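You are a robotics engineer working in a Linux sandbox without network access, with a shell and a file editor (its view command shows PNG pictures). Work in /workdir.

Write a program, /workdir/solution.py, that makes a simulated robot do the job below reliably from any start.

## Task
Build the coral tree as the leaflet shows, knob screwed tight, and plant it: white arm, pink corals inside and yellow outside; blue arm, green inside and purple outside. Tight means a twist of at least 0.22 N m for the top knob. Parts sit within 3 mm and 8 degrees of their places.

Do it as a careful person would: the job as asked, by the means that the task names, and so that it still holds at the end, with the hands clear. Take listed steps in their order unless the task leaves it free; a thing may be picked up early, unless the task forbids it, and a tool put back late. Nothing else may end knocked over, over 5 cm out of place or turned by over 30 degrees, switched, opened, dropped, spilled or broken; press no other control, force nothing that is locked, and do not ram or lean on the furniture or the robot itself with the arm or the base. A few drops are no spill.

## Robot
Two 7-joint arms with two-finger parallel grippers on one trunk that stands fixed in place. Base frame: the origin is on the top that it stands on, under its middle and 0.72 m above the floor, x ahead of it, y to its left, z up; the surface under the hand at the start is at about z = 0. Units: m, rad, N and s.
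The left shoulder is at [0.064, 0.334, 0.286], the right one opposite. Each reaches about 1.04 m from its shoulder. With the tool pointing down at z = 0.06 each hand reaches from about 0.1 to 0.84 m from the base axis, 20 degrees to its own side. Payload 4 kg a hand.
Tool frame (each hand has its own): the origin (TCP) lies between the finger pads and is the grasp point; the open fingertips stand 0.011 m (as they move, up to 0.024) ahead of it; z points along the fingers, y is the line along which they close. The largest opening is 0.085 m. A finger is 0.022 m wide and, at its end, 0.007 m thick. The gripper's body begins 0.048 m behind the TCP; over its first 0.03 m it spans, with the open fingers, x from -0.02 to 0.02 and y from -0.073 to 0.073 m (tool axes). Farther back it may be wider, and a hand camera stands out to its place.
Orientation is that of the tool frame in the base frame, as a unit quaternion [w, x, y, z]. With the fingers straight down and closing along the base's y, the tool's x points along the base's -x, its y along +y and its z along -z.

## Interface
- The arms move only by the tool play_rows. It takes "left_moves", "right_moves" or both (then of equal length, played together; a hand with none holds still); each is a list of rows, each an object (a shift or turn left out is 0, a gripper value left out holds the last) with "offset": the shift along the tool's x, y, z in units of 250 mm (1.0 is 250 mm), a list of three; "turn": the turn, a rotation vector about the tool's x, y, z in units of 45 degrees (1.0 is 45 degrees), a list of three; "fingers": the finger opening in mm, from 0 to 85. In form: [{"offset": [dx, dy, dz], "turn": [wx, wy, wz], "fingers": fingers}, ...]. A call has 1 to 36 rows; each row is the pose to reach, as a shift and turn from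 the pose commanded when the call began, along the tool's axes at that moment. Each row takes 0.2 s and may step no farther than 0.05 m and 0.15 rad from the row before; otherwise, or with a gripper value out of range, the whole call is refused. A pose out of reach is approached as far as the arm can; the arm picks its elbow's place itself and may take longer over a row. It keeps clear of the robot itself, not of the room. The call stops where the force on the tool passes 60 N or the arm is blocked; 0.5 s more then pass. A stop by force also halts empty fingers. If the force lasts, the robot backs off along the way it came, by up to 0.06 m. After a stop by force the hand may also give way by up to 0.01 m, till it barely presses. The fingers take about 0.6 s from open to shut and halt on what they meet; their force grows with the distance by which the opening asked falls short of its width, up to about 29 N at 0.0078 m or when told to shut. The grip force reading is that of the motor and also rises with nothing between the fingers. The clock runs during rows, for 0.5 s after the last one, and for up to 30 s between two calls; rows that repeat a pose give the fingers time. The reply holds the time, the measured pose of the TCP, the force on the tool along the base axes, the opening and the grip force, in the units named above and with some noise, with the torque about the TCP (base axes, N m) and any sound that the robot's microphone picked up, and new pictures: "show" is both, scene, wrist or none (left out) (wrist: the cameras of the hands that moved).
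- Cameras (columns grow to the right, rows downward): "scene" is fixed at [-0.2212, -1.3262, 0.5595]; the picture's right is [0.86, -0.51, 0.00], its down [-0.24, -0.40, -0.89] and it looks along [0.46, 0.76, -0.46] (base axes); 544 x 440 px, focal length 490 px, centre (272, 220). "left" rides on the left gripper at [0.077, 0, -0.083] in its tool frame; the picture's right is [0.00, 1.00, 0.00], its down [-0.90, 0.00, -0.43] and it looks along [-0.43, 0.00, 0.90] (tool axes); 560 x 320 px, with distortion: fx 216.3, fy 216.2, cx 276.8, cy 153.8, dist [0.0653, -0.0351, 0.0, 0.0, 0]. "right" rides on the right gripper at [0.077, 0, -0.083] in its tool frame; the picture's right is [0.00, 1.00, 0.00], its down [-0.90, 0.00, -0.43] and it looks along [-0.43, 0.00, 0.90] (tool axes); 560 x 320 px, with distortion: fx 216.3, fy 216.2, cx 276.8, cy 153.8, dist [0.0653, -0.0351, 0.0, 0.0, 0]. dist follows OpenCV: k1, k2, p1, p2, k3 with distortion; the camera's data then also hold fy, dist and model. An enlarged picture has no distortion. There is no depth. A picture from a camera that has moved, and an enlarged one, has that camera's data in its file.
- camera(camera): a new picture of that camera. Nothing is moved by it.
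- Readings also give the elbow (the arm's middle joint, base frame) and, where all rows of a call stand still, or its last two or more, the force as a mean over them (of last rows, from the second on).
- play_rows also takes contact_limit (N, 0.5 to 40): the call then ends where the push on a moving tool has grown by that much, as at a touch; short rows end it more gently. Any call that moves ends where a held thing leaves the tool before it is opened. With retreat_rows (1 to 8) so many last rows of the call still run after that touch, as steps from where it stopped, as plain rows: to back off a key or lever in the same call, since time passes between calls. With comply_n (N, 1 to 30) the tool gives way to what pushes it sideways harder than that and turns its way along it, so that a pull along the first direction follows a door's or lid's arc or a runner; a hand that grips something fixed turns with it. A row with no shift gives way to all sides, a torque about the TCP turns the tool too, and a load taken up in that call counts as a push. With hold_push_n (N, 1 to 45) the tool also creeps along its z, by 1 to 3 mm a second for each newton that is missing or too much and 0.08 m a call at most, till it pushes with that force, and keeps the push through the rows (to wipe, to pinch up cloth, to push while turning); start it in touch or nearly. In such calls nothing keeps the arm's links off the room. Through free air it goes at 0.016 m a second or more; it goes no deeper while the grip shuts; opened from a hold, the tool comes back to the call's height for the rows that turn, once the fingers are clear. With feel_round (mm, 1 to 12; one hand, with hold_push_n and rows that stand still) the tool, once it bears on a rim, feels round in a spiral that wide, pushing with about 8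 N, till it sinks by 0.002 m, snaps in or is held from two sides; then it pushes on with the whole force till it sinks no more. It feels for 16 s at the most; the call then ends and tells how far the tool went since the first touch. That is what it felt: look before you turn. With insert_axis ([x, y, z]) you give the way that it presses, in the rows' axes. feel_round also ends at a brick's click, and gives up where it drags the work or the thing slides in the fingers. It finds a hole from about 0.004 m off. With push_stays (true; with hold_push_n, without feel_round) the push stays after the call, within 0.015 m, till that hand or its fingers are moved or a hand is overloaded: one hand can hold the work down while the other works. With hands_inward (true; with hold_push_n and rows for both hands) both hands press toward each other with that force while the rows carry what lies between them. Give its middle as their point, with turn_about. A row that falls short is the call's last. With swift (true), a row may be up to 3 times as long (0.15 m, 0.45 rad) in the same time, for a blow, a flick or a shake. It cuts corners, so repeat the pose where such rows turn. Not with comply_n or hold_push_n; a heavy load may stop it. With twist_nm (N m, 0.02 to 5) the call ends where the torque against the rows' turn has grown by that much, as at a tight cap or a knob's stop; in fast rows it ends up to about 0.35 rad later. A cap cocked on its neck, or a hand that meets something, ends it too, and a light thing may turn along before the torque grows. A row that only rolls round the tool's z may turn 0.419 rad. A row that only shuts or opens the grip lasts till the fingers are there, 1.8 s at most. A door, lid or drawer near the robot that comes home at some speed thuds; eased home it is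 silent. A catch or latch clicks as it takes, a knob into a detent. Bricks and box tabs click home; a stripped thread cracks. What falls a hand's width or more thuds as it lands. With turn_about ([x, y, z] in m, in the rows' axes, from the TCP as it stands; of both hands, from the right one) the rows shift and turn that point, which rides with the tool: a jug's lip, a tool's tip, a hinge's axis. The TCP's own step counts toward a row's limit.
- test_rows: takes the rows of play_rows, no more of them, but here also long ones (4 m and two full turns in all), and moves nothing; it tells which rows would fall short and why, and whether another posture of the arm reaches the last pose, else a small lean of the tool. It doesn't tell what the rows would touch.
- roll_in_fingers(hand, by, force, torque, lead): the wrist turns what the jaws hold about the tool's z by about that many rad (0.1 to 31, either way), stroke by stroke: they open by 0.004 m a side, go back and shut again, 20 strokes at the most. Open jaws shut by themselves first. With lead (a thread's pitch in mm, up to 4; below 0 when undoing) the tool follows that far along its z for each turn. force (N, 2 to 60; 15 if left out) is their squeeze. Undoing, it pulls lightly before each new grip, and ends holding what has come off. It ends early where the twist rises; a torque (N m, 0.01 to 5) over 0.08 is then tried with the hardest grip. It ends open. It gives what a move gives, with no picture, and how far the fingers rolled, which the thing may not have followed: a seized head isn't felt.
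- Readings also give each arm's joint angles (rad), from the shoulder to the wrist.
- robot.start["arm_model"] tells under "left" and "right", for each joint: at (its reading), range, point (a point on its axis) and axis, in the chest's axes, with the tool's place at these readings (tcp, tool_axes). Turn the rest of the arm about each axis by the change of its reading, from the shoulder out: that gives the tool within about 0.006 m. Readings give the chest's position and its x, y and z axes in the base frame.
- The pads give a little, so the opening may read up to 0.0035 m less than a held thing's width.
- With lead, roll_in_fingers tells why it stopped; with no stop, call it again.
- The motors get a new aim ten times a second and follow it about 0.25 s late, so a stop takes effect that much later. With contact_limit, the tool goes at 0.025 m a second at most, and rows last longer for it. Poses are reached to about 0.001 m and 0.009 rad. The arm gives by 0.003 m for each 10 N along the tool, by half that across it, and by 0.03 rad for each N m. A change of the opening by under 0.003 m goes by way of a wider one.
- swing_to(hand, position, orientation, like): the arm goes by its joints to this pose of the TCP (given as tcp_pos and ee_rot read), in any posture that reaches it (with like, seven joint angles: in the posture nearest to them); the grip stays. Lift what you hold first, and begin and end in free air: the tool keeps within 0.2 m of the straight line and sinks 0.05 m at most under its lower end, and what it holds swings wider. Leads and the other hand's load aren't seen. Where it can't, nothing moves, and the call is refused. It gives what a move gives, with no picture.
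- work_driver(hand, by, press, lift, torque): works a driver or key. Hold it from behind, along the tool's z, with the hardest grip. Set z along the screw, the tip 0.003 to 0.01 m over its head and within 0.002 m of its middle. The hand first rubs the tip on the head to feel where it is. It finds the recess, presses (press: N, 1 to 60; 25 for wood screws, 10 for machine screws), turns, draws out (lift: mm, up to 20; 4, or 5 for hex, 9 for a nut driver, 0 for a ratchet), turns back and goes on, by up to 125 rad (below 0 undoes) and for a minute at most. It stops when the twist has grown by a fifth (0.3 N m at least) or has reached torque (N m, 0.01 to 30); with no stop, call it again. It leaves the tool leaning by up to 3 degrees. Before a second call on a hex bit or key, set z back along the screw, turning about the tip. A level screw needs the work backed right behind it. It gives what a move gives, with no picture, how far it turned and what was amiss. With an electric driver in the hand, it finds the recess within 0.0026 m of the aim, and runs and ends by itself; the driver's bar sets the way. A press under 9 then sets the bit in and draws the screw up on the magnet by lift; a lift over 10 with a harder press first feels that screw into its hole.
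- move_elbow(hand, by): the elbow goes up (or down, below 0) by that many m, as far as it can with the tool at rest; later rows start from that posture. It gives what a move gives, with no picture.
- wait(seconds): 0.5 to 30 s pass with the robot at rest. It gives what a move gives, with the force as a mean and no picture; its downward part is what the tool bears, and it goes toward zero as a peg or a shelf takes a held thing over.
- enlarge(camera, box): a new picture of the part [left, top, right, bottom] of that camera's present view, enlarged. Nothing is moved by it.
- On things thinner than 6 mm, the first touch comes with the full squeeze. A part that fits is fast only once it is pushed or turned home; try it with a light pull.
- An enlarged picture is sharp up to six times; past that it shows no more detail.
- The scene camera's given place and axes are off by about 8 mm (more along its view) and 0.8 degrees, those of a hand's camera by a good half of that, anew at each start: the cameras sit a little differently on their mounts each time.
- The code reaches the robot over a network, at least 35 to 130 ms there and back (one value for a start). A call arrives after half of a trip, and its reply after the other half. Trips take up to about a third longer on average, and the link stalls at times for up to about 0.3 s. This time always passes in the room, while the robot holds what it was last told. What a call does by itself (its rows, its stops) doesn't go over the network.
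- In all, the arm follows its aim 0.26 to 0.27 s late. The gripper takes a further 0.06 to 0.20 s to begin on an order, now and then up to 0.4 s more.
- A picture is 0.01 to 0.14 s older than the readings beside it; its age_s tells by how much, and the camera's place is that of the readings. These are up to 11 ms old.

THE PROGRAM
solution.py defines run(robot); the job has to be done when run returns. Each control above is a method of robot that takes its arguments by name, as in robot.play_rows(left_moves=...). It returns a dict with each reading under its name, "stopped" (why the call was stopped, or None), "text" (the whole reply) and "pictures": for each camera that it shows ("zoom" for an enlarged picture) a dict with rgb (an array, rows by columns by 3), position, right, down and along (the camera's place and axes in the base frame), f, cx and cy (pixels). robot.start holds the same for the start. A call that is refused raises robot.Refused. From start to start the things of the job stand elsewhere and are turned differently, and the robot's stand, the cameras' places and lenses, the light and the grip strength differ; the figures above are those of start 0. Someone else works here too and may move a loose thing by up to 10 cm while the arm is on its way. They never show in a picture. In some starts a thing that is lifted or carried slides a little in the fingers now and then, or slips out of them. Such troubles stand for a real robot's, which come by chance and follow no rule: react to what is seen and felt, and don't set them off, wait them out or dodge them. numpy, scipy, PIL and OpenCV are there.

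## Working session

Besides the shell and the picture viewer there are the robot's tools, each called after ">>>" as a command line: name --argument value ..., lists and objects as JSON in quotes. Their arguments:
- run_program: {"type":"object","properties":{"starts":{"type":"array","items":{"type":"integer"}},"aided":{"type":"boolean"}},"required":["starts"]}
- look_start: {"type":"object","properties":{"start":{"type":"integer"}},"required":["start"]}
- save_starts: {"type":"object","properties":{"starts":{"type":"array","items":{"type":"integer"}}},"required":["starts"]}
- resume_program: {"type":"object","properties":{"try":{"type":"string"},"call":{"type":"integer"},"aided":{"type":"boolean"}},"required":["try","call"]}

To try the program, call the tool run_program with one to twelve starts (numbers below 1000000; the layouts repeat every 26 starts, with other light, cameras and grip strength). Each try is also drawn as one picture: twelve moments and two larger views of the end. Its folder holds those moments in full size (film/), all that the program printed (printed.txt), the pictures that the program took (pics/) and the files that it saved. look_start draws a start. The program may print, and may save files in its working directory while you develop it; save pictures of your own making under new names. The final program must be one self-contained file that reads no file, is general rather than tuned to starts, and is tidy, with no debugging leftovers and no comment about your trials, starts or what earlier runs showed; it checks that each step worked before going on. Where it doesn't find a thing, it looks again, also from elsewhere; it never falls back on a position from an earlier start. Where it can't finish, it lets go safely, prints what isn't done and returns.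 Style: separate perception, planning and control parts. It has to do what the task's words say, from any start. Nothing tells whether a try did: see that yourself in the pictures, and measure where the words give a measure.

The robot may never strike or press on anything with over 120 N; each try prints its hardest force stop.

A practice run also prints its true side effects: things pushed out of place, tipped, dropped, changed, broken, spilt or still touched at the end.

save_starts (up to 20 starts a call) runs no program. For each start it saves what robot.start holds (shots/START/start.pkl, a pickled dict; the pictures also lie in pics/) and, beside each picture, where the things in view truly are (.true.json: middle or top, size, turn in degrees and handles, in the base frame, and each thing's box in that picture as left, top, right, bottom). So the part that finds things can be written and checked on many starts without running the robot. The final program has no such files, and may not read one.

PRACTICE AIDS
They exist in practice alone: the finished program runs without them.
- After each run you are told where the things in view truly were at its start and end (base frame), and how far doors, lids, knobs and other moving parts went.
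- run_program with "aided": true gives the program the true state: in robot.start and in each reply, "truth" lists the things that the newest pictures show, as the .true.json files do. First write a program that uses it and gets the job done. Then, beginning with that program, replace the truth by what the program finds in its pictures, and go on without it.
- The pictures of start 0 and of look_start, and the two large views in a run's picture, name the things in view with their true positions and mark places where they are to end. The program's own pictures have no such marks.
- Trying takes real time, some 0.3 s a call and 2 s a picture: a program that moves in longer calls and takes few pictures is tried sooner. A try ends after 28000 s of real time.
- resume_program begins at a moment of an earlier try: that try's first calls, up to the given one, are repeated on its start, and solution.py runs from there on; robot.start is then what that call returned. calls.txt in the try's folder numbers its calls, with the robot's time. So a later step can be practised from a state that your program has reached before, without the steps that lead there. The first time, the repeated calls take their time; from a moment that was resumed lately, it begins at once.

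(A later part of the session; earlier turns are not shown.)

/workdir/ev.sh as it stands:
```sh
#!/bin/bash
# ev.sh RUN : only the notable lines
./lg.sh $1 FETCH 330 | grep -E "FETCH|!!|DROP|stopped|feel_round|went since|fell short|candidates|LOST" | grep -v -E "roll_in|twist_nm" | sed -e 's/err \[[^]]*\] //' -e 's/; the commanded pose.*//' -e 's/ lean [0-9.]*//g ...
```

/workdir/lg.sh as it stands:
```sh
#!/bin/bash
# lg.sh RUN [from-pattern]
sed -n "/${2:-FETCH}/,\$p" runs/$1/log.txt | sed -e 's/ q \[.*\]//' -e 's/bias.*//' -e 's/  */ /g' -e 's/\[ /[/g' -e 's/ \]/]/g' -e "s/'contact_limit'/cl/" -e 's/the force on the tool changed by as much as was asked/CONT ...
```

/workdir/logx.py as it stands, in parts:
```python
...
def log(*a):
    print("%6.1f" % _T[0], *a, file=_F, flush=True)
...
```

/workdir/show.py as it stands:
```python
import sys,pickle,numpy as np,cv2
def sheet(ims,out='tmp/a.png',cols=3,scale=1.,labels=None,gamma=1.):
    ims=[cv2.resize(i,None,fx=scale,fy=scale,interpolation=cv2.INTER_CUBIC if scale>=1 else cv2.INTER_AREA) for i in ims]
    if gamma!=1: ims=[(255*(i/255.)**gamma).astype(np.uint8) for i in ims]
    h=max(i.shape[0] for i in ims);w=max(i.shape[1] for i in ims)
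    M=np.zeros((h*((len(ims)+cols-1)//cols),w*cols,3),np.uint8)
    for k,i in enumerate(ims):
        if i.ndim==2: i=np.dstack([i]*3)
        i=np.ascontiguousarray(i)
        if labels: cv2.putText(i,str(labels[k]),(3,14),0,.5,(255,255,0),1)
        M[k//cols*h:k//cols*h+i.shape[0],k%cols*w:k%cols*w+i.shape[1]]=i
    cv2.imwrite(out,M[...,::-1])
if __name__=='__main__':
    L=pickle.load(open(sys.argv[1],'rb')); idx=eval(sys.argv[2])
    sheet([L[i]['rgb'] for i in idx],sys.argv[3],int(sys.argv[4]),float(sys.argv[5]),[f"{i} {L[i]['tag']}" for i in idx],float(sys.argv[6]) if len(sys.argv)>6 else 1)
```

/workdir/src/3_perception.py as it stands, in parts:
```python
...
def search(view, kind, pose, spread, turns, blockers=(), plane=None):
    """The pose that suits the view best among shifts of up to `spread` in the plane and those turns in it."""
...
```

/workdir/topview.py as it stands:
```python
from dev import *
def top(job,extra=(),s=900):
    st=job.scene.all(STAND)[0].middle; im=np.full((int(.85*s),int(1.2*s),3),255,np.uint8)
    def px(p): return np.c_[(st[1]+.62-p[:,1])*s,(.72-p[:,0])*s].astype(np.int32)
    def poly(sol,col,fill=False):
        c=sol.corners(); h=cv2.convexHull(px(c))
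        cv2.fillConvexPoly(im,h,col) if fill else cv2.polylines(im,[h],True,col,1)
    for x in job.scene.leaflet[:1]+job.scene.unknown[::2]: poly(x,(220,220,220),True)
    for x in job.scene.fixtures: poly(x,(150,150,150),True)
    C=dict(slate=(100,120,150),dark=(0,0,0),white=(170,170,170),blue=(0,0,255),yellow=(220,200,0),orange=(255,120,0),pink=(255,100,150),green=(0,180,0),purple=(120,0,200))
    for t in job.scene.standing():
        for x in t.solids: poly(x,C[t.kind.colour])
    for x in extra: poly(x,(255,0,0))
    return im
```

View /workdir/runs/026_start122/film.png

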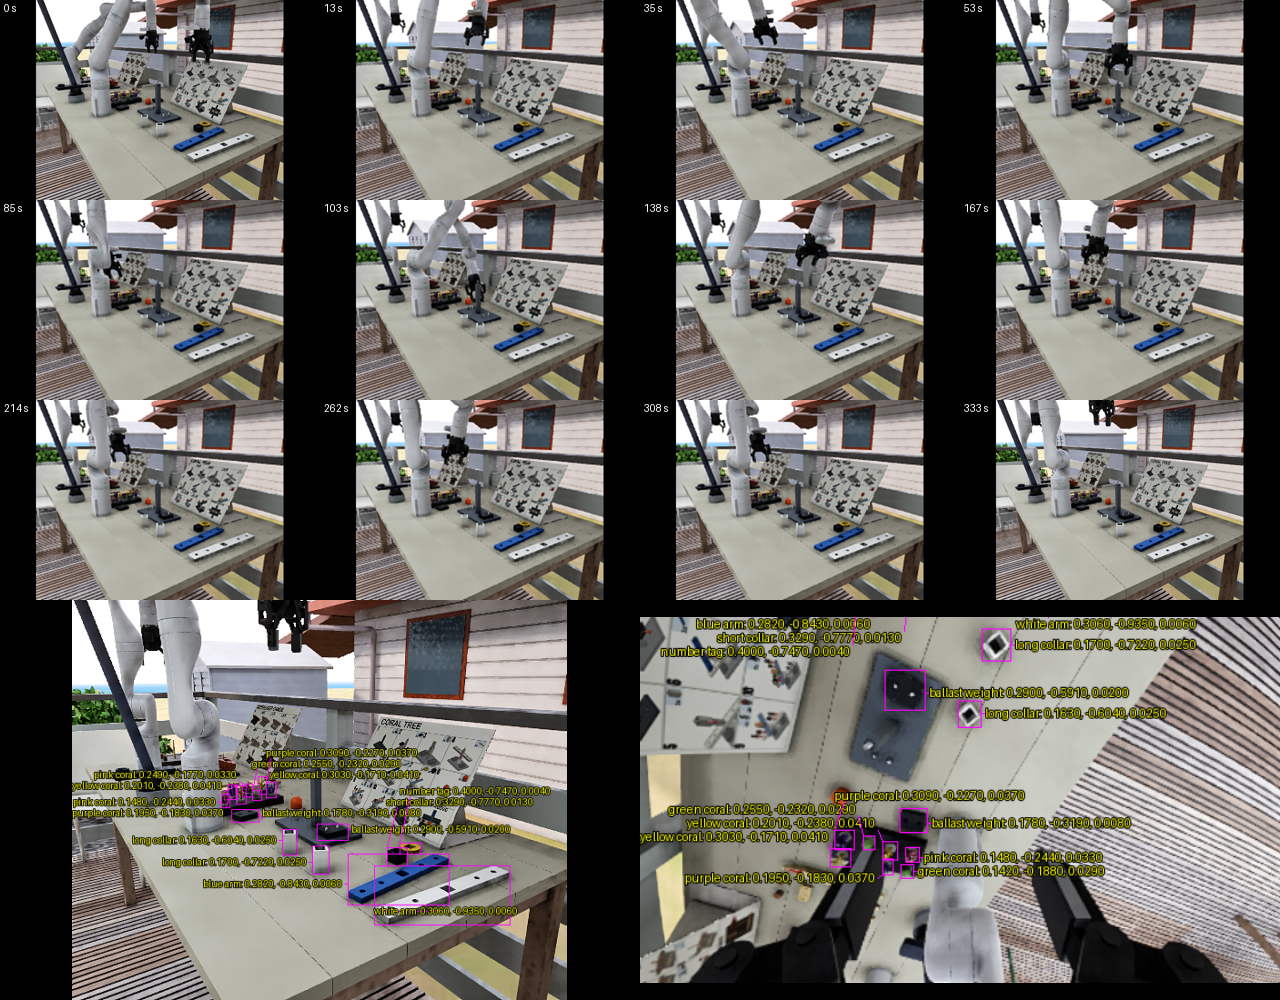

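```bash
cd /workdir; ./ev.sh 026_start122; cat dev.py; cat mkscenes.py; cat ov.py
```

```text
 84.7 FETCH ballast weight right tilt -30 off 0 gap 11 from [425.5 -302.4 0.] yaw -12.8 to [289.6 -591.4 12.] yaw 180.0
 121.8 LOST ballast weight
 121.8 candidates ballast weight 0.0s []
 144.9 candidates ballast weight 1.6s [(0.95, '[177.6 -318.2 0.] yaw 10.9'), (0.44, '[146.3 -324.4 0.] yaw 11.5'), (0.42, '[173.4 -298.1 0.] yaw 11.9'), (0.35, '[285.6 -582.2 28.] yaw 179.2')]
 168.9 candidates ballast weight 5.2s [(0.72, '[177.6 -318.2 0.] yaw 11.2')]
 168.9 LOST ballast weight
 168.9 candidates ballast weight 0.0s []
 191.2 candidates ballast weight 2.0s [(0.93, '[177.4 -317.9 0.] yaw 11.2'), (0.41, '[145.8 -323.4 0.] yaw -171.2')]
 215.6 candidates ballast weight 5.5s [(0.7, '[177.3 -318.3 0.] yaw 10.9')]
 215.6 LOST ballast weight
 215.6 candidates ballast weight 0.0s []
 238.5 candidates ballast weight 1.8s [(0.94, '[177.8 -318.3 0.] yaw 10.9'), (0.42, '[146.3 -324.3 0.] yaw 10.6'), (0.37, '[181.6 -337. 0.] yaw 11.8'), (0.33, '[284.2 -582.3 28.] yaw -179.7')]
 263.5 candidates ballast weight 5.3s [(0.7, '[177.6 -318.2 0.] yaw 11.3')]
 263.5 LOST ballast weight
 263.5 candidates ballast weight 0.0s []
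 285.3 candidates ballast weight 1.4s [(0.91, '[177.7 -318.3 0.] yaw 10.8')]
 309.3 candidates ballast weight 4.1s [(0.72, '[177.4 -318.3 0.] yaw 10.8')]
 309.3 LOST ballast weight
 309.3 !! build Mishap('no hand can bring the ballast weight to its place')
import pickle,time,json,glob,sys
from core import *
from show import sheet
np.set_printoptions(precision=2,suppress=True,linewidth=200)
NOM=frame((.077,0,-.083),Rotation.from_matrix(np.array([[0,1,0],[-.9023,0,-.4311],[-.4311,0,.9023]]).T).as_matrix())
def mkview(p,cam):
    tool=camera_place(p)@inverse(NOM); f,k,b=hand_shape(p['opening'])
    return View(p,cam,tool,[s.moved(tool) for s in f+k])
def draw(view,items,scale=1):
    im=cv2.resize(view.raw,None,fx=scale,fy=scale,interpolation=cv2.INTER_CUBIC)
    for name,s in items:
        for e in s.edges:
            if e.view is not view or not len(e.points): continue
            uv=view.project(apply(s.pose,e.points))
            for u,w in zip(uv,e.strength*(abs(e.misses(s.pose))<1.5)):
                u=np.round((u+.5)*scale-.5).astype(int)
                if 0<=u[1]<im.shape[0] and 0<=u[0]<im.shape[1]: im[u[1],u[0]]=(0,255,0) if w>.5 else (255,0,0)
            cv2.putText(im,'%s%.2f'%(name,s.quality),tuple((uv.mean(0)*scale).astype(int)+(8,-8)),0,.4,(255,0,255),1)
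    return im
KINDS=[STAND,TRAY,WEIGHT,SHORT_COLLAR,LONG_COLLAR,WHITE_ARM,BLUE_ARM,TAG,KNOB]
def lean(pose): return math.acos(np.clip(pose[2, 2], -1, 1))
class FakeRobot:
    class Refused(Exception): pass
def load(run):
    d=(glob.glob(f'runs/{run}') or glob.glob(f'runs/{run}*'))[0]; G=pickle.load(open(d+'/log.pkl','rb'))
    r=FakeRobot(); r.start=G['start']; job=Job(r)
    return G,job
def view_of(G,job,i,own_calibration=True):
    p=G['pics'][i]; arm=[a for a in job.arms if a.side==p['hand']][0]
    if own_calibration: arm.camera.error=p['error']
    arm.camera.gains=next((q['gains'] for q in G['pics'][i:] if q['hand']==p['hand'] and q['gains'] is not None),None)
    tool=camera_place(p)@inverse(CAMERA_MOUNT); f,k,b=hand_shape(p['opening'])
    v=View(p,arm.camera,tool,[s.moved(tool) for s in f+k]+arm.kinematics.links(p['joints'])[1:4]); v.number=i
    return v
def P(T): return "%s yaw %.1f lean %.1f" % (np.round(T[:3, 3] * 1e3, 1), math.degrees(math.atan2(T[1, 0], T[0, 0])), math.degrees(lean(T)))
BYNAME={k.name:k for k in KIT}
def wire(view,im,solids,col=(255,255,0),scale=1):
    for s in solids:
        c=s.corners(); n=len(c)//2
        for a,b in [(i,(i+1)%n) for i in range(n)]+[(n+i,n+(i+1)%n) for i in range(n)]+[(i,i+n) for i in range(n)]*(n==4):
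            pts=np.linspace(c[a],c[b],20); pts=pts[(pts-view.eye)@view.pose[:3,2]>.02]
            if len(pts)>1: cv2.polylines(im,[((view.project(pts)+.5)*scale-.5).round().astype(np.int32)],False,col,1)
    return im
def truths(G):
    T={}
    for p in [G['start']]+G['pics']:
        t=p.get('truth') or []
        for x in (t['things'] if isinstance(t,dict) else t): T[(x['name'],tuple(x['centre']))]=x
    return list(T.values())
def err(thing,T):
    n={'stand':'tree foot'}.get(thing.kind.name,thing.kind.name)
    c=[t for t in T if n in t['name']]
    if not c: return '?'
    t=min(c,key=lambda t:np.linalg.norm(t['centre'][:2]-thing.pose[:2,3]))
    return '%.1f,%.1f,%.0f'%(*((thing.pose[:2,3]-t['centre'][:2])*1e3),(math.degrees(math.atan2(thing.pose[1,0],thing.pose[0,0]))-t['yaw']+45)%90-45)
def snap(j):
    s = j.scene
    return dict(things=[(t.kind.name, t.pose.copy(), s.things.index(t.base) if t.base else None, t.state) for t in s.things], span=s.span,
                leaflet=[(x.pose, x.size) for x in s.leaflet], unknown=[(x.pose, x.size) for x in s.unknown])
def restore(job,S):
    s=job.scene; s.things=[Thing(BYNAME[n],p.copy(),None,st) for n,p,b,st in S['things']]
    for t,(n,p,b,st) in zip(s.things,S['things']): t.base=None if b is None else s.things[b]
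    s.span=S['span']; s.leaflet=[Solid(*x) for x in S['leaflet']]; s.unknown=[Solid(*x) for x in S['unknown']]
def scene_at(G,job,i):
    """the scene as it was known when picture i was taken"""
    p=G['pics'][i]; S=[s for n,s in G['events'] if n<=p['call']]
    restore(job,(S or [G['events'][0][1]])[-1]); s=job.scene
    for t,(n,pose,st) in zip(s.things,p['things']):
        t.pose,t.state=pose.copy(),st
        if st=='held': t.base=None
    return view_of(G,job,i)
def tr(p):
    t=p.get('truth') or []
    return t['things'] if isinstance(t,dict) else t
def RUNS(*pats): return [r[5:] for r in sorted(sum([glob.glob('runs/'+p+'*') for p in pats or ('018','02')],[])) if glob.glob(r+'/log.pkl')]
def hovers(kinds,*pats):
    """(run,i,job,view,thing,true pose,is_close) for the pictures taken in fetch"""
    for run in RUNS(*pats):
        G,job=load(run)
        for i,p in enumerate(G['pics']):
            if p['tag'].endswith('/fetch'):
                T=camera_place(p)@inverse(CAMERA_MOUNT)
                n=min((x for x in p['things'] if x[2]=='loose' and x[0] not in('stand','tray')),key=lambda x:np.linalg.norm((x[1]-T)[:2,3]))
                if BYNAME[n[0]] not in kinds: continue
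                v=scene_at(G,job,i); t=min(job.scene.all(BYNAME[n[0]]),key=lambda t:distance(t.pose,n[1]))
                c=[x for x in tr(p) if x['name']==n[0] and np.linalg.norm(x['centre'][:2]-t.pose[:2,3])<.02]
                yield run,i,job,v,t,(on_table(*c[0]['centre'][:2],math.radians(c[0]['yaw']),t.pose[2,3]) if c else None),T[2,3]-t.pose[2,3]<.07
def crop(v,im,pt,r=.04,n=200):
    c=v.project(pt); s=v.scale(pt)*r; k=im.shape[1]/v.raw.shape[1]
    M=np.array([[2*s*k/n,0,(c[0]+.5-s)*k],[0,2*s*k/n,(c[1]+.5-s)*k]])
    return cv2.warpAffine(im,M,(n,n),flags=cv2.WARP_INVERSE_MAP|cv2.INTER_LINEAR)
from dev import *
import os
os.makedirs('scenes',exist_ok=True)
for d in (7,8,13,22,41,30,45,27,0,3):
    G,job=load('01[12]_start%d'%d); sc=job.scene; T=truths(G)
    V=[view_of(G,job,i,False) for i in range(1,7)]
    sc.discover(V[:1],[STAND],.5); sc.calibrate(V)
    sc.leaflet=leaning_wall(find_leaflet(V[:4],sc.things[0].pose),LEAFLET_WIDTH+.04)
    sc.discover(V[:4],LANDMARKS); sc.calibrate(V); sc.fence(); sc.discover(V,OTHERS,.5)
    for k in sc.missing():
        for t in T:
            if t['name']==k.name and k not in CORALS and all(np.linalg.norm(x.middle[:2]-t['centre'][:2])>.01 for x in sc.things): sc.things.append(Thing(k,on_table(*t['centre'][:2],(t['yaw']+90)*DEGREE)))
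    sc.read_tray(V); sc.fence(); print(d,sc.missing())
    pickle.dump(snap(job),open('scenes/%d.pkl'%(d%26),'wb'))
from dev import *
G,job=load(sys.argv[1]); ims=[]; L=G['pics']; idx=[i for i in eval(sys.argv[2]) if i<len(L)]
a=sys.argv[3:]+[None]*3
for i in idx:
    v=view_of(G,job,i); im=v.raw.copy(); p=L[i]
    if a[2]!='load':
      for n,pose,st in p['things']:
        if st!='held': wire(v,im,[s.moved(pose) for s in BYNAME[n].solids[:1 if BYNAME[n] in CORALS else 3]])
    if p['load']: wire(v,im,[s.moved(v.tool@p['load'][1]) for s in BYNAME[p['load'][0]].solids[:1]],(255,0,0))
    ims.append(im)
sheet(ims,'tmp/a.png',int(a[0] or 4),float(a[1] or .7),[str(i) for i in idx])
```

```bash
cd /workdir && cat t30.py; echo ------; cat t31.py; ls scenes; ls shots; ls runs | tr '\n' ' '; grep -l "rng\|random" t*.py
```

```text
from mock import *
rng=np.random.default_rng(int(sys.argv[1]))
for n in sys.argv[2:]:
  for trial in range(4):
    job=mock(n); sc=job.scene; pl=job.planner
    k=rng.choice([4,6,10,12,14,16,10,12,14,16]); step=STEPS[k]
    for s in STEPS[:k]:
        t=sc.all(s.kind,'loose')[0]; seat=pl.seat(s); t.pose,t.base,t.state=seat.pose,seat.base,'fitted'
    t=sc.all(step.kind,'loose')[0]; a,b=t.middle,pl.seat(step).pose[:3,3]; t.lose()
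    while True:
        p=a+(b-a)*rng.uniform()**2+rng.normal(size=3)*.04; p[2]=.014; lv=sc.level_at(p)
        pose=on_table(*p[:2],rng.uniform(0,6.28),lv+t.kind.size[0]/2)@turn(Y*np.pi/2)
        if Room(sc.obstacles()+sc.fixtures,0).slack(load_spheres(t.kind),pose)>-.001: break
    sc.settle(t,pose); OUT.clear(); t0=time.time()
    try: [job.attempt(step) for _ in range(4)]; assert step not in pl.open_steps()
    except Exception as e: OUT.append('FAIL %r'%e); pickle.dump(snap(job),open(f'tmp/fail_{n}_{trial}.pkl','wb'))
    print(n,trial,step.kind.name,(pose[:3,3]*1e3).round(),'dir %.0f'%math.degrees(math.atan2(pose[1,2],pose[0,2])),'cpu %.0f'%(time.time()-t0),' | '.join(OUT),flush=True)
------
from mock import *
from topview import top
ims=[]
for f in sys.argv[1:]:
    job=mock(f.split('_')[0]); restore(job,pickle.load(open(f'tmp/fail_{f}.pkl','rb'))); sc=job.scene; pl=job.planner
    t=[t for t in sc.things if t.is_toppled][0]; t.state='loose'; ims.append(top(job,t.solids,700)[90:500,100:740]); t0=time.time()
    for a in job.arms:
        room=pl.room(a,[t]); ok=[(round(math.degrees(math.asin(np.clip(g.tool[2,0],-1,1)))),round(p.cost,1)) for g in grips_from_above(t) for p in [pl.pick(a,room,t,g)] if p]
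        print(f,a.side,ok,'%.1f'%(time.time()-t0))
sheet(ims,'tmp/a.png',3,1,sys.argv[1:])
0.pkl
1.pkl
10.pkl
11.pkl
12.pkl
13.pkl
14.pkl
15.pkl
19.pkl
22.pkl
3.pkl
4.pkl
5.pkl
6.pkl
7.pkl
8.pkl
9.pkl
0
1
10
11
12
13
14
15
16
17
18
19
2
20
21
22
23
24
25
26
27
3
4
5
52
6
7
8
9
003_start0 004_start0 005_start0 006_start0 007_start13 007_start22 007_start7 007_start8 008_start0 009_start0 010_start0 010_start3 011_start13 011_start22 011_start27 011_start30 011_start41 011_start45 011_start7 011_start8 012_start0 012_start3 013_start0 013_start3 014_start1 014_start19 015_start1 015_start19 016_start2 016_start6 017_start2 017_start6 018_start10 018_start12 018_start6 018_start9 019_start10 020_start11 020_start14 020_start4 020_start5 020_start7 020_start8 021_start0 021_start3 022_start0 022_start3 023_start13 023_start15 023_start16 023_start19 023_start20 023_start21 024_start0 024_start3 025_start0 026_start104 026_start105 026_start121 026_start122 026_start126 026_start127 026_start128 026_start129 t10.py
t11.py
t30.py
```

```bash
cd /workdir && for s in 104 126 129; do echo == $s; ./ev.sh 026_start$s 180; done
```

```text
== 104
 85.5 FETCH ballast weight right tilt -12 off 0 gap 11 from [394.5 -311.8 0.] yaw 5.5 to [289.6 -592.5 12.] yaw 180.0
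 125.5 FETCH ballast weight right tilt -30 off 6 gap 7 from [161.4 -366.5 0.] yaw -14.0 to [480. -230.1 0.] yaw 105.0
 162.4 FETCH ballast weight left tilt -22 off 0 gap 11 from [480. -230.1 0.] yaw 105.0 to [289.7 -448.5 12.] yaw -0.0
 226.7 !! refused: it found no way there; nothing moved
 302.4 play 5 {cl: 8} #116 l [289.9 -445.6 55.8] yaw 90.1 F [0.3 -0.3 -1.5] M [0.03 0.01 -0.01] op 60.0 stopped in row 5 (left hand): CONTACT
 307.4 text: ['the left tool went since the first touch: [-0.0011, 0.0029, -0.021]']
 307.4 play 2 {'feel_round': 4} #117 l [288.3 -441.8 34.8] yaw 90.2 F [0.2 2.2 -2.2] M [-0.06 0.1 -0.03] op 60.0 stopped in row 2 (left hand): it sank and bears again, or is held f
 346.8 FETCH long collar right tilt -48 off -12 gap 11 from [105. -747.4 0.] yaw 25.2 to [288.3 -519.7 12.] yaw 90.5
 386.2 FETCH white arm right tilt -22 off 50 gap 11 from [247.3 -916.8 0.] yaw 174.3 to [288.5 -519.7 62.] yaw -89.4
 429.4 FETCH long collar right tilt -48 off -12 gap 11 from [160.4 -674.7 0.] yaw -6.7 to [288.5 -519.7 74.] yaw 90.6
 464.0 FETCH blue arm right tilt -12 off -33 gap 11 from [272.3 -825.1 0.] yaw 0.7 to [288.6 -519.8 124.] yaw -179.4
 502.4 FETCH short collar right tilt -0 off -0 gap 11 from [298.2 -750.8 0.] yaw 4.2 to [289. -519.7 136.] yaw 0.6
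 532.5 FETCH number tag right tilt -12 off 2 gap 11 from [336.6 -678.1 0.] yaw 2.2 to [288.9 -519.7 161.] yaw 0.5
 561.0 FETCH top knob right tilt -22 off 2 gap 11 from [230.8 -301.1 0.] yaw 0.4 to [460. -230.1 0.] yaw 45.0
 574.1 !! fetch Mishap('the top knob is not where it was')
 600.2 FETCH top knob left tilt 12 off -0 gap 11 from [230.9 -301.6 0.] yaw 4.8 to [460. -230.1 0.] yaw 30.0
 647.0 FETCH top knob right tilt -0 off -0 gap 11 from [460. -230.1 0.] yaw 30.0 to [289. -519.7 174.] yaw -29.5
 875.1 text: ['fingers rolled: 10.524', 'strokes: 6', 'stopped: the twist at the wrist rose to the torque asked for']
 917.5 FETCH pink coral right tilt -12 off -2 gap 11 from [301.8 -159.4 22.] yaw 166.6 to [288.4 -439.9 74.] yaw -119.9
 951.2 FETCH pink coral right tilt -22 off -3 gap 11 from [183.8 -188.9 22.] yaw 166.6 to [288.8 -600. 74.] yaw 60.1
 984.7 FETCH yellow coral right tilt -12 off -1 gap 11 from [354.4 -171.9 22.] yaw 166.6 to [288.4 -390.7 74.] yaw -179.9
1014.5 FETCH yellow coral right tilt -12 off -0 gap 11 from [236.4 -201.4 22.] yaw 166.6 to [288.7 -650.3 74.] yaw 15.1
1039.8 play 4 {cl: 8} #381 r [289.3 -653.5 117.9] yaw -74.7 F [-0.4 -0.6 0.8] M [-0.01 0.02 0.04] op 27.6 stopped in row 4 (right hand): CONTACT
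1044.8 text: ['the right tool went since the first touch: [-0.0009, 0.0024, -0.0179]']
1044.8 play 2 {'feel_round': 4} #382 r [288.5 -651. 100.] yaw -75.1 F [1. 0. 1.6] M [0.04 0.02 -0.02] op 27.0 stopped in row 2 (right hand): it sank and bears again, or is held fro
1062.8 FETCH green coral right tilt -12 off -2 gap 11 from [288.9 -213.9 22.] yaw 166.6 to [348.5 -519.5 136.] yaw 165.6
1094.3 FETCH green coral right tilt -12 off -2 gap 11 from [196.8 -134.4 22.] yaw 166.6 to [229.2 -520.6 136.] yaw 30.6
1125.0 FETCH purple coral right tilt -0 off 0 gap 11 from [341.4 -226.4 22.] yaw 166.6 to [398.8 -519.1 136.] yaw 105.6
1155.0 FETCH purple coral right tilt -12 off -2 gap 11 from [249.3 -146.9 22.] yaw 166.6 to [178.7 -521.6 136.] yaw 30.6
== 126
 86.8 FETCH ballast weight right tilt -12 off -0 gap 11 from [372.3 -308. 0.] yaw -171.4 to [289.9 -591.3 12.] yaw 0.0
 127.6 FETCH ballast weight right tilt -30 off -6 gap 11 from [194.3 -329. 0.] yaw -168.6 to [480. -300.5 0.] yaw -90.0
 162.9 FETCH ballast weight left tilt -22 off -0 gap 11 from [480. -300.5 0.] yaw -90.0 to [289.5 -447.4 12.] yaw -179.8
 223.8 !! refused: it found no way there; nothing moved
 223.8 !! refused: it found no way there; nothing moved
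 228.4 !! refused: it found no way there; nothing moved
 228.4 !! refused: it found no way there; nothing moved
 232.6 !! refused: it found no way there; nothing moved
 232.6 !! refused: it found no way there; nothing moved
 234.6 !! refused: it found no way there; nothing moved
 234.6 !! refused: it found no way there; nothing moved
 234.6 !! deliver Mishap('there is no clear way for the arm')
 292.9 FETCH ballast weight right tilt -0 off -0 gap 11 from [480. -298.8 0.] yaw -89.9 to [400. -320.5 0.] yaw -90.0
 320.9 FETCH ballast weight left tilt -22 off -0 gap 11 from [400. -320.5 0.] yaw -90.0 to [289.6 -447.3 12.] yaw -180.0
 350.4 !! refused: it found no way there; nothing moved
 361.9 !! refused: it found no way there; nothing moved
 365.7 !! refused: it found no way there; nothing moved
 385.6 FETCH long collar right tilt -48 off -0 gap 11 from [45.1 -611. 0.] yaw 12.3 to [289.4 -519.5 12.] yaw 0.0
 438.1 FETCH top knob right tilt -22 off 3 gap 11 from [293.2 -362.8 0.] yaw 23.7 to [380. -320.5 0.] yaw 45.0
 485.1 FETCH white arm right tilt -22 off -35 gap 11 from [359.4 -906.1 0.] yaw 6.1 to [289.7 -519.5 62.] yaw 90.1
 530.7 FETCH long collar right tilt 48 off -12 gap 11 from [190.2 -666.4 0.] yaw 64.5 to [289.7 -519.5 74.] yaw 90.1
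 571.2 FETCH blue arm right tilt 12 off -33 gap 11 from [269.2 -811.1 0.] yaw 3.6 to [289.7 -519.5 124.] yaw -179.9
 615.0 FETCH short collar right tilt 12 off 3 gap 11 from [341.1 -731.4 0.] yaw -3.3 to [289.8 -519.1 136.] yaw 0.1
 647.5 FETCH number tag right tilt -0 off -0 gap 11 from [397.6 -729.5 0.] yaw 3.7 to [289.7 -518.9 161.] yaw 0.1
 674.4 FETCH top knob right tilt -0 off 0 gap 11 from [380. -320.5 0.] yaw 45.0 to [289.3 -518.8 174.] yaw 0.1
 899.5 text: ['fingers rolled: 0.297', 'strokes: 2', 'stopped: the twist at the wrist rose to the torque asked for']
 948.0 FETCH pink coral right tilt -12 off 2 gap 11 from [321.5 -158.3 22.] yaw 1.3 to [288.9 -598.6 74.] yaw -75.3
 982.8 FETCH pink coral right tilt -12 off 2 gap 11 from [214.9 -216.8 22.] yaw 1.3 to [289.9 -439. 74.] yaw 59.7
1015.3 FETCH yellow coral right tilt -0 off 0 gap 11 from [375.5 -157. 22.] yaw 1.3 to [288.6 -648.3 74.] yaw -150.3
1044.6 FETCH yellow coral right tilt -12 off 0 gap 11 from [268.8 -215.5 22.] yaw 1.3 to [290.3 -388.9 74.] yaw -30.3
1074.8 FETCH green coral right tilt -0 off 0 gap 11 from [322.8 -214.3 22.] yaw 1.3 to [349.2 -518.9 136.] yaw -0.2
1104.6 FETCH green coral right tilt -12 off 2 gap 11 from [213.6 -160.8 22.] yaw 1.3 to [230.1 -518.6 136.] yaw -150.2
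1136.7 FETCH purple coral right tilt -0 off 0 gap 11 from [376.8 -213. 22.] yaw 1.3 to [399.3 -520.1 136.] yaw -105.2
1168.4 FETCH purple coral right tilt -12 off 2 gap 11 from [267.6 -159.5 22.] yaw 1.3 to [179. -518.8 136.] yaw -135.2
== 129
 84.4 FETCH ballast weight right tilt -30 off 0 gap 11 from [379. -330.3 0.] yaw 175.7 to [289.9 -591.4 12.] yaw 180.0
 117.9 FETCH ballast weight right tilt -30 off -6 gap 11 from [169.5 -357.3 0.] yaw 147.4 to [140. -199.7 0.] yaw -135.0
 150.5 play 6 {cl: 8} #60 r [144.8 -194.8 31.2] yaw 44.9 F [-1.2 -0.7 -3.3] M [0.04 0.03 -0.01] op 48.2 stopped in row 6 (right hand): CONTACT
 154.3 FETCH ballast weight left tilt -22 off 0 gap 11 from [140. -199.7 0.] yaw -135.0 to [290.2 -447.6 12.] yaw -0.1
 233.1 play 6 {cl: 8} #97 l [290.6 -444.9 40.5] yaw 89.6 F [-0.7 0.5 -2.7] M [0.03 -0.05 0.02] op 59.9 stopped in row 6 (left hand): CONTACT
 237.0 FETCH long collar right tilt -48 off -0 gap 11 from [154.8 -605.4 0.] yaw 22.5 to [290.2 -519.4 12.] yaw 89.8
 289.4 FETCH white arm right tilt -22 off 50 gap 11 from [205.2 -913.6 0.] yaw 161.6 to [290.2 -519.4 62.] yaw -90.2
 335.6 FETCH long collar right tilt -48 off -0 gap 11 from [60.4 -633.4 0.] yaw 63.4 to [290.2 -519.4 74.] yaw -0.2
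 370.1 FETCH blue arm right tilt -12 off 33 gap 11 from [227.9 -799.7 0.] yaw 2.8 to [290.1 -519.7 124.] yaw -0.0
 402.0 FETCH short collar right tilt -30 off -0 gap 11 from [314.8 -682. 0.] yaw 61.8 to [290.3 -519.6 136.] yaw 90.0
 425.6 play 19 {cl: 8} #202 r [296.4 -519.8 197.3] yaw 0.1 F [-0.1 -0.4 1.1] M [0.04 0.03 0.01] op 30.1 stopped in row 18 (right hand): CONTACT
 433.0 text: ['the right tool went since the first touch: [-0.0037, 0.0002, -0.0308]']
 433.0 play 2 {'feel_round': 4} #203 r [293.1 -519.5 166.3] yaw -0.2 F [-0.3 -0.2 1.3] M [0.02 0. -0.01] op 30.1 stopped in row 2 (right hand): it sank and bears again, or is held 
 458.6 FETCH number tag right tilt 12 off -2 gap 11 from [400.1 -682. 0.] yaw 2.5 to [286.6 -519.1 161.] yaw -2.0
 484.2 FETCH top knob right tilt -22 off 2 gap 11 from [295.4 -321.3 0.] yaw -4.4 to [380. -319.7 0.] yaw -30.0
 518.9 FETCH top knob right tilt -0 off -0 gap 11 from [380. -319.7 0.] yaw -30.0 to [286.8 -519. 174.] yaw -76.9
 540.4 play 6 {cl: 8} #262 r [286.2 -518.8 206.] yaw -16.6 F [-0.1 0.1 0.6] M [-0.01 -0.01 -0.04] op 35.9 stopped in row 6 (right hand): CONTACT
 719.6 text: ['fingers rolled: 8.919', 'strokes: 5', 'stopped: the twist at the wrist rose to the torque asked for']
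 761.4 FETCH pink coral right tilt -12 off -2 gap 11 from [274. -179.2 22.] yaw 162.8 to [289.8 -439.2 74.] yaw -122.2
 794.0 FETCH pink coral right tilt -12 off -2 gap 11 from [393.8 -157.8 22.] yaw 162.8 to [283.5 -598.4 74.] yaw 87.8
 826.0 FETCH yellow coral right tilt -12 off -0 gap 11 from [445.4 -173.8 22.] yaw 162.8 to [291.2 -388.9 74.] yaw 147.8
 855.6 FETCH yellow coral right tilt -0 off -0 gap 11 from [325.6 -195.2 22.] yaw 162.8 to [281.8 -648.5 74.] yaw -2.2
 884.4 FETCH green coral right tilt -0 off -0 gap 11 from [377.2 -211.2 22.] yaw 162.8 to [226.2 -515.8 136.] yaw 177.3
 916.3 FETCH green coral right tilt -0 off 0 gap 11 from [290.6 -125.8 22.] yaw 162.8 to [347.1 -521.6 136.] yaw 12.3
 947.4 FETCH purple coral right tilt -0 off -0 gap 11 from [428.8 -227.2 22.] yaw 162.8 to [177.5 -513.6 136.] yaw 102.3
 971.5 play 4 {cl: 8} #402 r [177.2 -513.8 178.2] yaw -2.6 F [0.6 0.4 1.] M [0.01 -0.03 0.02] op 27.6 stopped in row 4 (right hand): CONTACT
 976.0 text: ['the right tool went since the first touch: [-0.0019, -0.0002, -0.0179]']
 976.0 play 2 {'feel_round': 4} #403 r [175.4 -514. 160.3] yaw -2.5 F [-0.1 -0.1 1.7] M [0.01 0.01 0.03] op 27.6 stopped in row 2 (right hand): it sank and bears again, or is held 
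 991.9 FETCH purple coral right tilt -0 off 0 gap 11 from [342.2 -141.8 22.] yaw 162.8 to [396.6 -524. 136.] yaw 102.4
```

```bash
cd /workdir && grep -h -B1 -A2 "refused" runs/026_start126/log.txt | sed -e 's/err.*op/op/' | cut -c1-230 | head -70; grep -c refused runs/02*/log.txt
```

```text
 223.8   play 3  #84 l [ 475.8 -303.1  101.6] yaw 179.8 lean 158.1 op 60.1 q [ 1.11  1.19 -0.04  0.56  0.41  1.25  1.92] 
 223.8 !! refused: it found no way there; nothing moved
 223.8   swing #84 l [ 475.8 -303.1  101.6] yaw 179.8 lean 158.1 op 60.1 q [ 1.11  1.19 -0.04  0.56  0.41  1.25  1.92] !! REFUSED [ 1.24  1.15  0.    0.52 -0.14  1.11 -2.77]
 223.8 !! refused: it found no way there; nothing moved
 223.8   swing #84 l [ 475.8 -303.1  101.6] yaw 179.8 lean 158.1 op 60.1 q [ 1.11  1.19 -0.04  0.56  0.41  1.25  1.92] !! REFUSED [ 1.16  1.18 -0.03  0.55  0.22  1.2   0.36]
 225.8   play 2  #85 l [ 476.1 -303.2  140. ] yaw 179.8 lean 158.1 op 60.1 q [ 1.11  1.17 -0.04  0.48  0.4   1.34  1.95] 
--
 228.4   play 3  #87 l [ 474.5 -278.2  212.8] yaw 179.8 lean 157.9 op 60.1 q [ 1.1   1.04 -0.06  0.53  0.4   1.41  1.99] 
 228.4 !! refused: it found no way there; nothing moved
 228.4   swing #87 l [ 474.5 -278.2  212.8] yaw 179.8 lean 157.9 op 60.1 q [ 1.1   1.04 -0.06  0.53  0.4   1.41  1.99] !! REFUSED [ 1.22  1.03  0.    0.57 -0.13  1.19 -2.77]
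 228.4 !! refused: it found no way there; nothing moved
 228.4   swing #87 l [ 474.5 -278.2  212.8] yaw 179.8 lean 157.9 op 60.1 q [ 1.1   1.04 -0.06  0.53  0.4   1.41  1.99] !! REFUSED [ 1.14  1.04 -0.04  0.54  0.22  1.34  0.4 ]
 230.1   play 2  #88 l [ 474.5 -253.6  245.2] yaw 179.8 lean 157.9 op 60.1 q [ 1.08  0.94 -0.07  0.63  0.4   1.4   2.  ] 
--
 232.6   play 3  #90 l [ 456.4 -237.5  317.6] yaw 179.8 lean 158.1 op 60.1 q [ 1.09  0.87 -0.07  0.55  0.4   1.55  2.04] 
 232.6 !! refused: it found no way there; nothing moved
 232.6   swing #90 l [ 456.4 -237.5  317.6] yaw 179.8 lean 158.1 op 60.1 q [ 1.09  0.87 -0.07  0.55  0.4   1.55  2.04] !! REFUSED [ 1.2   0.86  0.    0.6  -0.14  1.33 -2.76]
 232.6 !! refused: it found no way there; nothing moved
 232.6   swing #90 l [ 456.4 -237.5  317.6] yaw 179.8 lean 158.1 op 60.1 q [ 1.09  0.87 -0.07  0.55  0.4   1.55  2.04] !! REFUSED [ 1.13  0.87 -0.05  0.57  0.22  1.48  0.44]
 234.6   play 5  #91 l [ 456.8 -164.4  413.9] yaw 179.8 lean 158.1 op 60.1 q [ 1.04  0.69 -0.04  0.59  0.36  1.66  2.15] 
 234.6 !! refused: it found no way there; nothing moved
 234.6   swing #91 l [ 456.8 -164.4  413.9] yaw 179.8 lean 158.1 op 60.1 q [ 1.04  0.69 -0.04  0.59  0.36  1.66  2.15] !! REFUSED [ 1.17  0.77  0.    0.43 -0.14  1.59 -2.77]
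 234.6 !! refused: it found no way there; nothing moved
 234.6   swing #91 l [ 456.8 -164.4  413.9] yaw 179.8 lean 158.1 op 60.1 q [ 1.04  0.69 -0.04  0.59  0.36  1.66  2.15] !! REFUSED [ 1.08  0.71 -0.02  0.54  0.19  1.64  0.51]
 234.6 !! deliver Mishap('there is no clear way for the arm')
--
 350.4   play 3  #148 l [ 397.4 -323.8  102.5] yaw -179.5 lean 157.9 op 59.9 q [ 1.24  1.15 -0.02  0.64  0.41  1.25  1.78] 
 350.4 !! refused: it found no way there; nothing moved
 350.4   swing #148 l [ 397.4 -323.8  102.5] yaw -179.5 lean 157.9 op 59.9 q [ 1.24  1.15 -0.02  0.64  0.41  1.25  1.78] !! REFUSED [ 1.23  1.15  0.    0.53 -0.14  1.1  -2.76]
 356.0   swing #149 l [ 361.6 -361.9  102.2] yaw -90.8 lean 163.9 op 59.9 q [1.24 1.15 0.   0.61 0.22 1.19 0.27] 
 361.9   swing #150 l [ 324.7 -403.   114.4] yaw 0.6 lean 164.3 op 59.9 q [ 1.23  1.15  0.    0.56  0.03  1.16 -1.24] 
 361.9 !! refused: it found no way there; nothing moved
 361.9   swing #150 l [ 324.7 -403.   114.4] yaw 0.6 lean 164.3 op 59.9 q [ 1.23  1.15  0.    0.56  0.03  1.16 -1.24] !! REFUSED [ 1.23  1.15  0.    0.53 -0.14  1.1  -2.76]
 363.4   play 3  #151 l [ 325.  -402.5  155.8] yaw 0.6 lean 164.3 op 59.9 q [ 1.23  1.13  0.    0.47  0.03  1.26 -1.23] 
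--
 365.7   play 2  #153 l [ 323.7 -378.8  226.7] yaw 0.6 lean 164.3 op 59.9 q [ 1.22  1.02  0.    0.49  0.03  1.36 -1.22] 
 365.7 !! refused: it found no way there; nothing moved
 365.7   swing #153 l [ 323.7 -378.8  226.7] yaw 0.6 lean 164.3 op 59.9 q [ 1.22  1.02  0.    0.49  0.03  1.36 -1.22] !! REFUSED [ 1.22  1.03  0.    0.58 -0.14  1.18 -2.76]
 368.1   swing #154 l [ 313.4 -393.2  220.4] yaw 29.2 lean 162.8 op 59.9 q [ 1.23  1.02  0.05  0.51 -0.07  1.31 -1.72] 
runs/020_start11/log.txt:0
runs/020_start14/log.txt:0
runs/020_start4/log.txt:0
runs/020_start5/log.txt:0
runs/020_start7/log.txt:0
runs/020_start8/log.txt:0
runs/021_start0/log.txt:0
runs/021_start3/log.txt:0
runs/022_start0/log.txt:0
runs/022_start3/log.txt:0
runs/023_start13/log.txt:0
runs/023_start15/log.txt:0
runs/023_start16/log.txt:18
runs/023_start19/log.txt:0
runs/023_start20/log.txt:0
runs/023_start21/log.txt:0
runs/024_start0/log.txt:1
runs/024_start3/log.txt:0
runs/025_start0/log.txt:0
runs/026_start104/log.txt:1
runs/026_start105/log.txt:0
runs/026_start121/log.txt:0
runs/026_start122/log.txt:0
runs/026_start126/log.txt:11
runs/026_start127/log.txt:0
runs/026_start128/log.txt:0
runs/026_start129/log.txt:0
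```

```bash
cd /workdir && cat > t40.py <<'EOF'
import re,glob,numpy as np
np.set_printoptions(precision=2,suppress=True,linewidth=200)
rows=[]
for f in sorted(glob.glob('runs/0[12]*/log.txt')):
    last={}
    for l in open(f):
        m=re.search(r'(play|swing).*#\d+ ([lr]) \[(.*?)\].* op ([\d.]+) q \[(.*?)\](.*)',l)
        if not m: continue
        q=np.array(m[5].split(),float)
        if m[1]=='swing' and m[2] in last:
            r=re.search(r'REFUSED \[(.*?)\]',m[6])
            if 'REFUSED' in m[6] and not r: continue
            g=np.array(r[1].split(),float) if r else q
            rows.append((f[5:-8],m[2],bool(r),float(m[4]),last[m[2]],g))
        last[m[2]]=q
print(len(rows))
for r in rows:
    if r[2] or (r[5][3]<.62 and r[3]<80 and abs(r[4]-r[5])[6]>1): print(r[0],r[1],'REF' if r[2] else 'ok ',r[3],r[4],r[5])
EOF
python t40.py
```

```text
2262
020_start5 l ok  60.1 [ 1.2   0.61 -0.23  1.71  0.38  0.47  2.73] [ 1.27  1.21 -0.01  0.56  0.4   1.37  1.53]
020_start5 l REF 60.4 [1.27 1.19 0.01 0.55 0.38 1.4  1.56] [ 288.7 -443.5  133.9]
020_start5 l REF 60.4 [ 1.26  1.04 -0.    0.52  0.38  1.56  1.63] [ 288.7 -419.5  205.9]
020_start5 l REF 60.4 [ 1.23  0.87 -0.01  0.55  0.39  1.69  1.7 ] [ 288.7 -371.5  309.9]
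020_start5 l REF 60.4 [ 1.19  0.68 -0.02  0.6   0.4   1.8   1.79] [ 288.7 -323.5  413.9]
020_start8 r ok  30.1 [-0.01  0.3  -0.03  1.48 -0.18  1.47  2.1 ] [ 1.03  0.85 -0.05  0.59 -0.15  1.59  1.03]
020_start8 r REF 30.2 [ 1.38  0.74  0.    1.61  1.34  0.61 -1.95] [225.1  30.8 337.5]
020_start8 r REF 30.2 [ 1.35  0.68 -0.04  1.58  1.24  0.66 -1.8 ] [225.1  30.8 337.5]
020_start8 r REF 30.2 [ 1.27  0.55 -0.17  1.39  0.99  0.86 -1.42] [249.1  30.8 305.5]
020_start8 r REF 30.2 [ 1.25  0.5  -0.22  1.2   0.88  1.02 -1.21] [177.1  30.8 401.5]
020_start8 r REF 29.9 [ 0.67  0.55  0.04  2.08  1.06  0.98 -2.51] [248.4  30.8 306.1]
020_start8 r REF 29.9 [ 0.65  0.46  0.03  2.04  1.01  1.05 -2.38] [248.4  30.8 306.1]
020_start8 r REF 29.9 [ 0.64  0.26  0.01  1.87  0.88  1.28 -2.06] [248.4  30.8 306.1]
020_start8 r REF 29.9 [ 0.64  0.17  0.    1.69  0.84  1.46 -1.86] [161.2  30.8 418.1]
020_start8 r ok  50.1 [ 1.23  0.78 -0.    1.25 -0.21  0.71  0.48] [ 1.31  1.19 -0.01  0.43 -0.18  1.62 -1.08]
020_start8 r ok  50.0 [ 1.3   0.74  0.04  1.19  0.08  1.38 -2.6 ] [ 1.34  1.13 -0.01  0.56  0.21  1.37 -1.16]
022_start3 r ok  48.4 [ 0.91  0.74 -0.05  0.96 -0.25  1.09  0.71] [ 1.3   0.95  0.03  0.61  0.4   1.68 -1.78]
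023_start13 l ok  28.1 [ 1.24  0.62 -0.03  1.41 -0.41  1.14 -1.4 ] [ 1.23  1.11  0.02  0.53 -0.16  1.13 -2.76]
023_start16 l REF 60.1 [ 1.28  1.27 -0.01  0.36  0.39  1.51  1.57] [ 1.23  1.15  0.    0.54 -0.14  1.09 -2.76]
023_start16 l REF 60.1 [ 1.28  1.27 -0.01  0.36  0.39  1.51  1.57] [ 1.26  1.23 -0.    0.42  0.22  1.37  0.13]
023_start16 l REF 60.1 [ 1.25  1.01 -0.02  0.61  0.4   1.51  1.59] [ 1.22  1.02  0.    0.58 -0.14  1.18 -2.76]
023_start16 l ok  60.1 [ 1.25  1.01 -0.02  0.61  0.4   1.51  1.59] [1.24 1.02 0.   0.59 0.21 1.4  0.15]
023_start16 l ok  60.1 [1.24 1.02 0.   0.59 0.21 1.4  0.15] [ 1.23  1.02  0.01  0.58  0.02  1.29 -1.3 ]
023_start16 l REF 60.1 [ 1.23  1.02  0.01  0.58  0.02  1.29 -1.3 ] [ 1.22  1.02  0.    0.58 -0.14  1.18 -2.76]
023_start16 l REF 60.1 [ 1.21  0.89  0.01  0.4   0.02  1.61 -1.27] [ 1.2   0.85  0.    0.61 -0.14  1.32 -2.76]
023_start16 r REF 42.3 [ 2.08 -0.01 -0.68  2.15 -0.28  1.35  2.59] [-2.02 -0.   -0.    2.12  0.37  1.3  -2.32]
023_start16 r REF 42.3 [ 2.41 -0.03 -0.15  1.71 -0.2   1.85  2.66] [-2.43 -0.12 -0.    2.19  0.33  1.38 -2.4 ]
023_start16 r REF 42.3 [-2.13 -0.07  0.18  2.15  0.3   1.41 -2.51] [ 2.42 -0.13 -0.    2.2  -0.33  1.38  2.41]
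023_start16 r REF 42.3 [-2.48 -0.01  0.28  2.1   0.27  1.41 -2.56] [ 2.25 -0.01 -0.    2.09 -0.27  1.41  2.55]
023_start16 r REF 42.3 [ 2.47 -0.02 -0.37  2.1  -0.3   1.39  2.5 ] [-1.96 -0.11 -0.    2.18  0.35  1.36 -2.35]
023_start16 r REF 42.3 [-2.62 -0.02  0.15  2.1   0.28  1.41 -2.55] [ 2.25 -0.01 -0.    2.09 -0.27  1.41  2.55]
023_start16 r REF 42.3 [ 1.46  0.02 -0.79  2.07 -0.26  1.41  2.55] [-2.75  0.15 -0.    1.91 -0.35  1.37  2.35]
023_start16 r ok  42.3 [ 0.59 -0.04 -0.05  1.92 -0.25  1.62  2.54] [-1.19  0.84  0.04  0.59  0.39  1.84 -1.83]
023_start16 r REF 42.3 [-2.22 -0.07  0.08  2.14  0.3   1.41 -2.5 ] [ 2.42 -0.13 -0.    2.2  -0.33  1.38  2.4 ]
023_start16 r REF 42.3 [-2.49 -0.02  0.3   2.1   0.28  1.41 -2.54] [ 2.25 -0.01 -0.    2.09 -0.27  1.41  2.55]
023_start16 r REF 42.3 [ 2.13 -0.05 -0.17  2.14 -0.3   1.4   2.51] [-2.43 -0.12 -0.    2.19  0.33  1.38 -2.4 ]
023_start16 r REF 42.3 [-2.48 -0.02  0.34  2.12  0.3   1.38 -2.52] [ 1.89 -0.04 -0.    1.98 -0.32  1.5   2.36]
023_start16 r REF 42.3 [-2.27 -0.07  0.04  2.14  0.3   1.41 -2.49] [ 2.42 -0.13 -0.    2.2  -0.33  1.38  2.41]
023_start16 r REF 42.3 [-2.28 -0.02  0.49  2.1   0.28  1.41 -2.56] [ 2.25 -0.01 -0.    2.09 -0.27  1.41  2.55]
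024_start0 r REF 30.0 [-2.12  0.59  0.01  2.23 -1.06  0.85 -0.43] [-1.08  0.52 -0.    1.51 -0.38  1.87  2.69]
024_start0 l ok  28.6 [ 1.49  0.47 -0.05  1.14  0.4   1.53  1.57] [ 1.33  0.67 -0.05  0.56  0.14  1.54  2.85]
026_start104 l REF 60.0 [1.09 1.05 0.   0.86 0.41 1.18 1.64] [ 1.23  1.18  0.    0.6  -0.15  1.   -2.75]
026_start104 l ok  60.0 [ 1.19  1.14  0.02  0.67  0.02  1.07 -1.28] [ 1.24  1.19  0.04  0.57 -0.18  1.03 -2.74]
026_start104 l ok  60.0 [ 0.04  0.39  0.01  1.03 -0.07  1.54 -1.38] [ 1.2   0.86  0.02  0.59 -0.16  1.33 -2.75]
026_start126 l REF 60.1 [ 1.11  1.19 -0.04  0.56  0.41  1.25  1.92] [ 1.24  1.15  0.    0.52 -0.14  1.11 -2.77]
026_start126 l REF 60.1 [ 1.11  1.19 -0.04  0.56  0.41  1.25  1.92] [ 1.16  1.18 -0.03  0.55  0.22  1.2   0.36]
026_start126 l REF 60.1 [ 1.1   1.04 -0.06  0.53  0.4   1.41  1.99] [ 1.22  1.03  0.    0.57 -0.13  1.19 -2.77]
026_start126 l REF 60.1 [ 1.1   1.04 -0.06  0.53  0.4   1.41  1.99] [ 1.14  1.04 -0.04  0.54  0.22  1.34  0.4 ]
026_start126 l REF 60.1 [ 1.09  0.87 -0.07  0.55  0.4   1.55  2.04] [ 1.2   0.86  0.    0.6  -0.14  1.33 -2.76]
026_start126 l REF 60.1 [ 1.09  0.87 -0.07  0.55  0.4   1.55  2.04] [ 1.13  0.87 -0.05  0.57  0.22  1.48  0.44]
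026_start126 l REF 60.1 [ 1.04  0.69 -0.04  0.59  0.36  1.66  2.15] [ 1.17  0.77  0.    0.43 -0.14  1.59 -2.77]
026_start126 l REF 60.1 [ 1.04  0.69 -0.04  0.59  0.36  1.66  2.15] [ 1.08  0.71 -0.02  0.54  0.19  1.64  0.51]
026_start126 l REF 59.9 [ 1.24  1.15 -0.02  0.64  0.41  1.25  1.78] [ 1.23  1.15  0.    0.53 -0.14  1.1  -2.76]
026_start126 l ok  59.9 [ 1.24  1.15 -0.02  0.64  0.41  1.25  1.78] [1.24 1.15 0.   0.61 0.22 1.19 0.27]
026_start126 l ok  59.9 [1.24 1.15 0.   0.61 0.22 1.19 0.27] [ 1.23  1.15  0.    0.56  0.03  1.16 -1.24]
026_start126 l REF 59.9 [ 1.23  1.15  0.    0.56  0.03  1.16 -1.24] [ 1.23  1.15  0.    0.53 -0.14  1.1  -2.76]
026_start126 l REF 59.9 [ 1.22  1.02  0.    0.49  0.03  1.36 -1.22] [ 1.22  1.03  0.    0.58 -0.14  1.18 -2.76]
026_start127 l ok  60.2 [ 0.84  1.13  0.01  0.67 -0.35  1.52 -1.05] [ 1.24  1.19  0.03  0.58 -0.18  1.02 -2.73]
```

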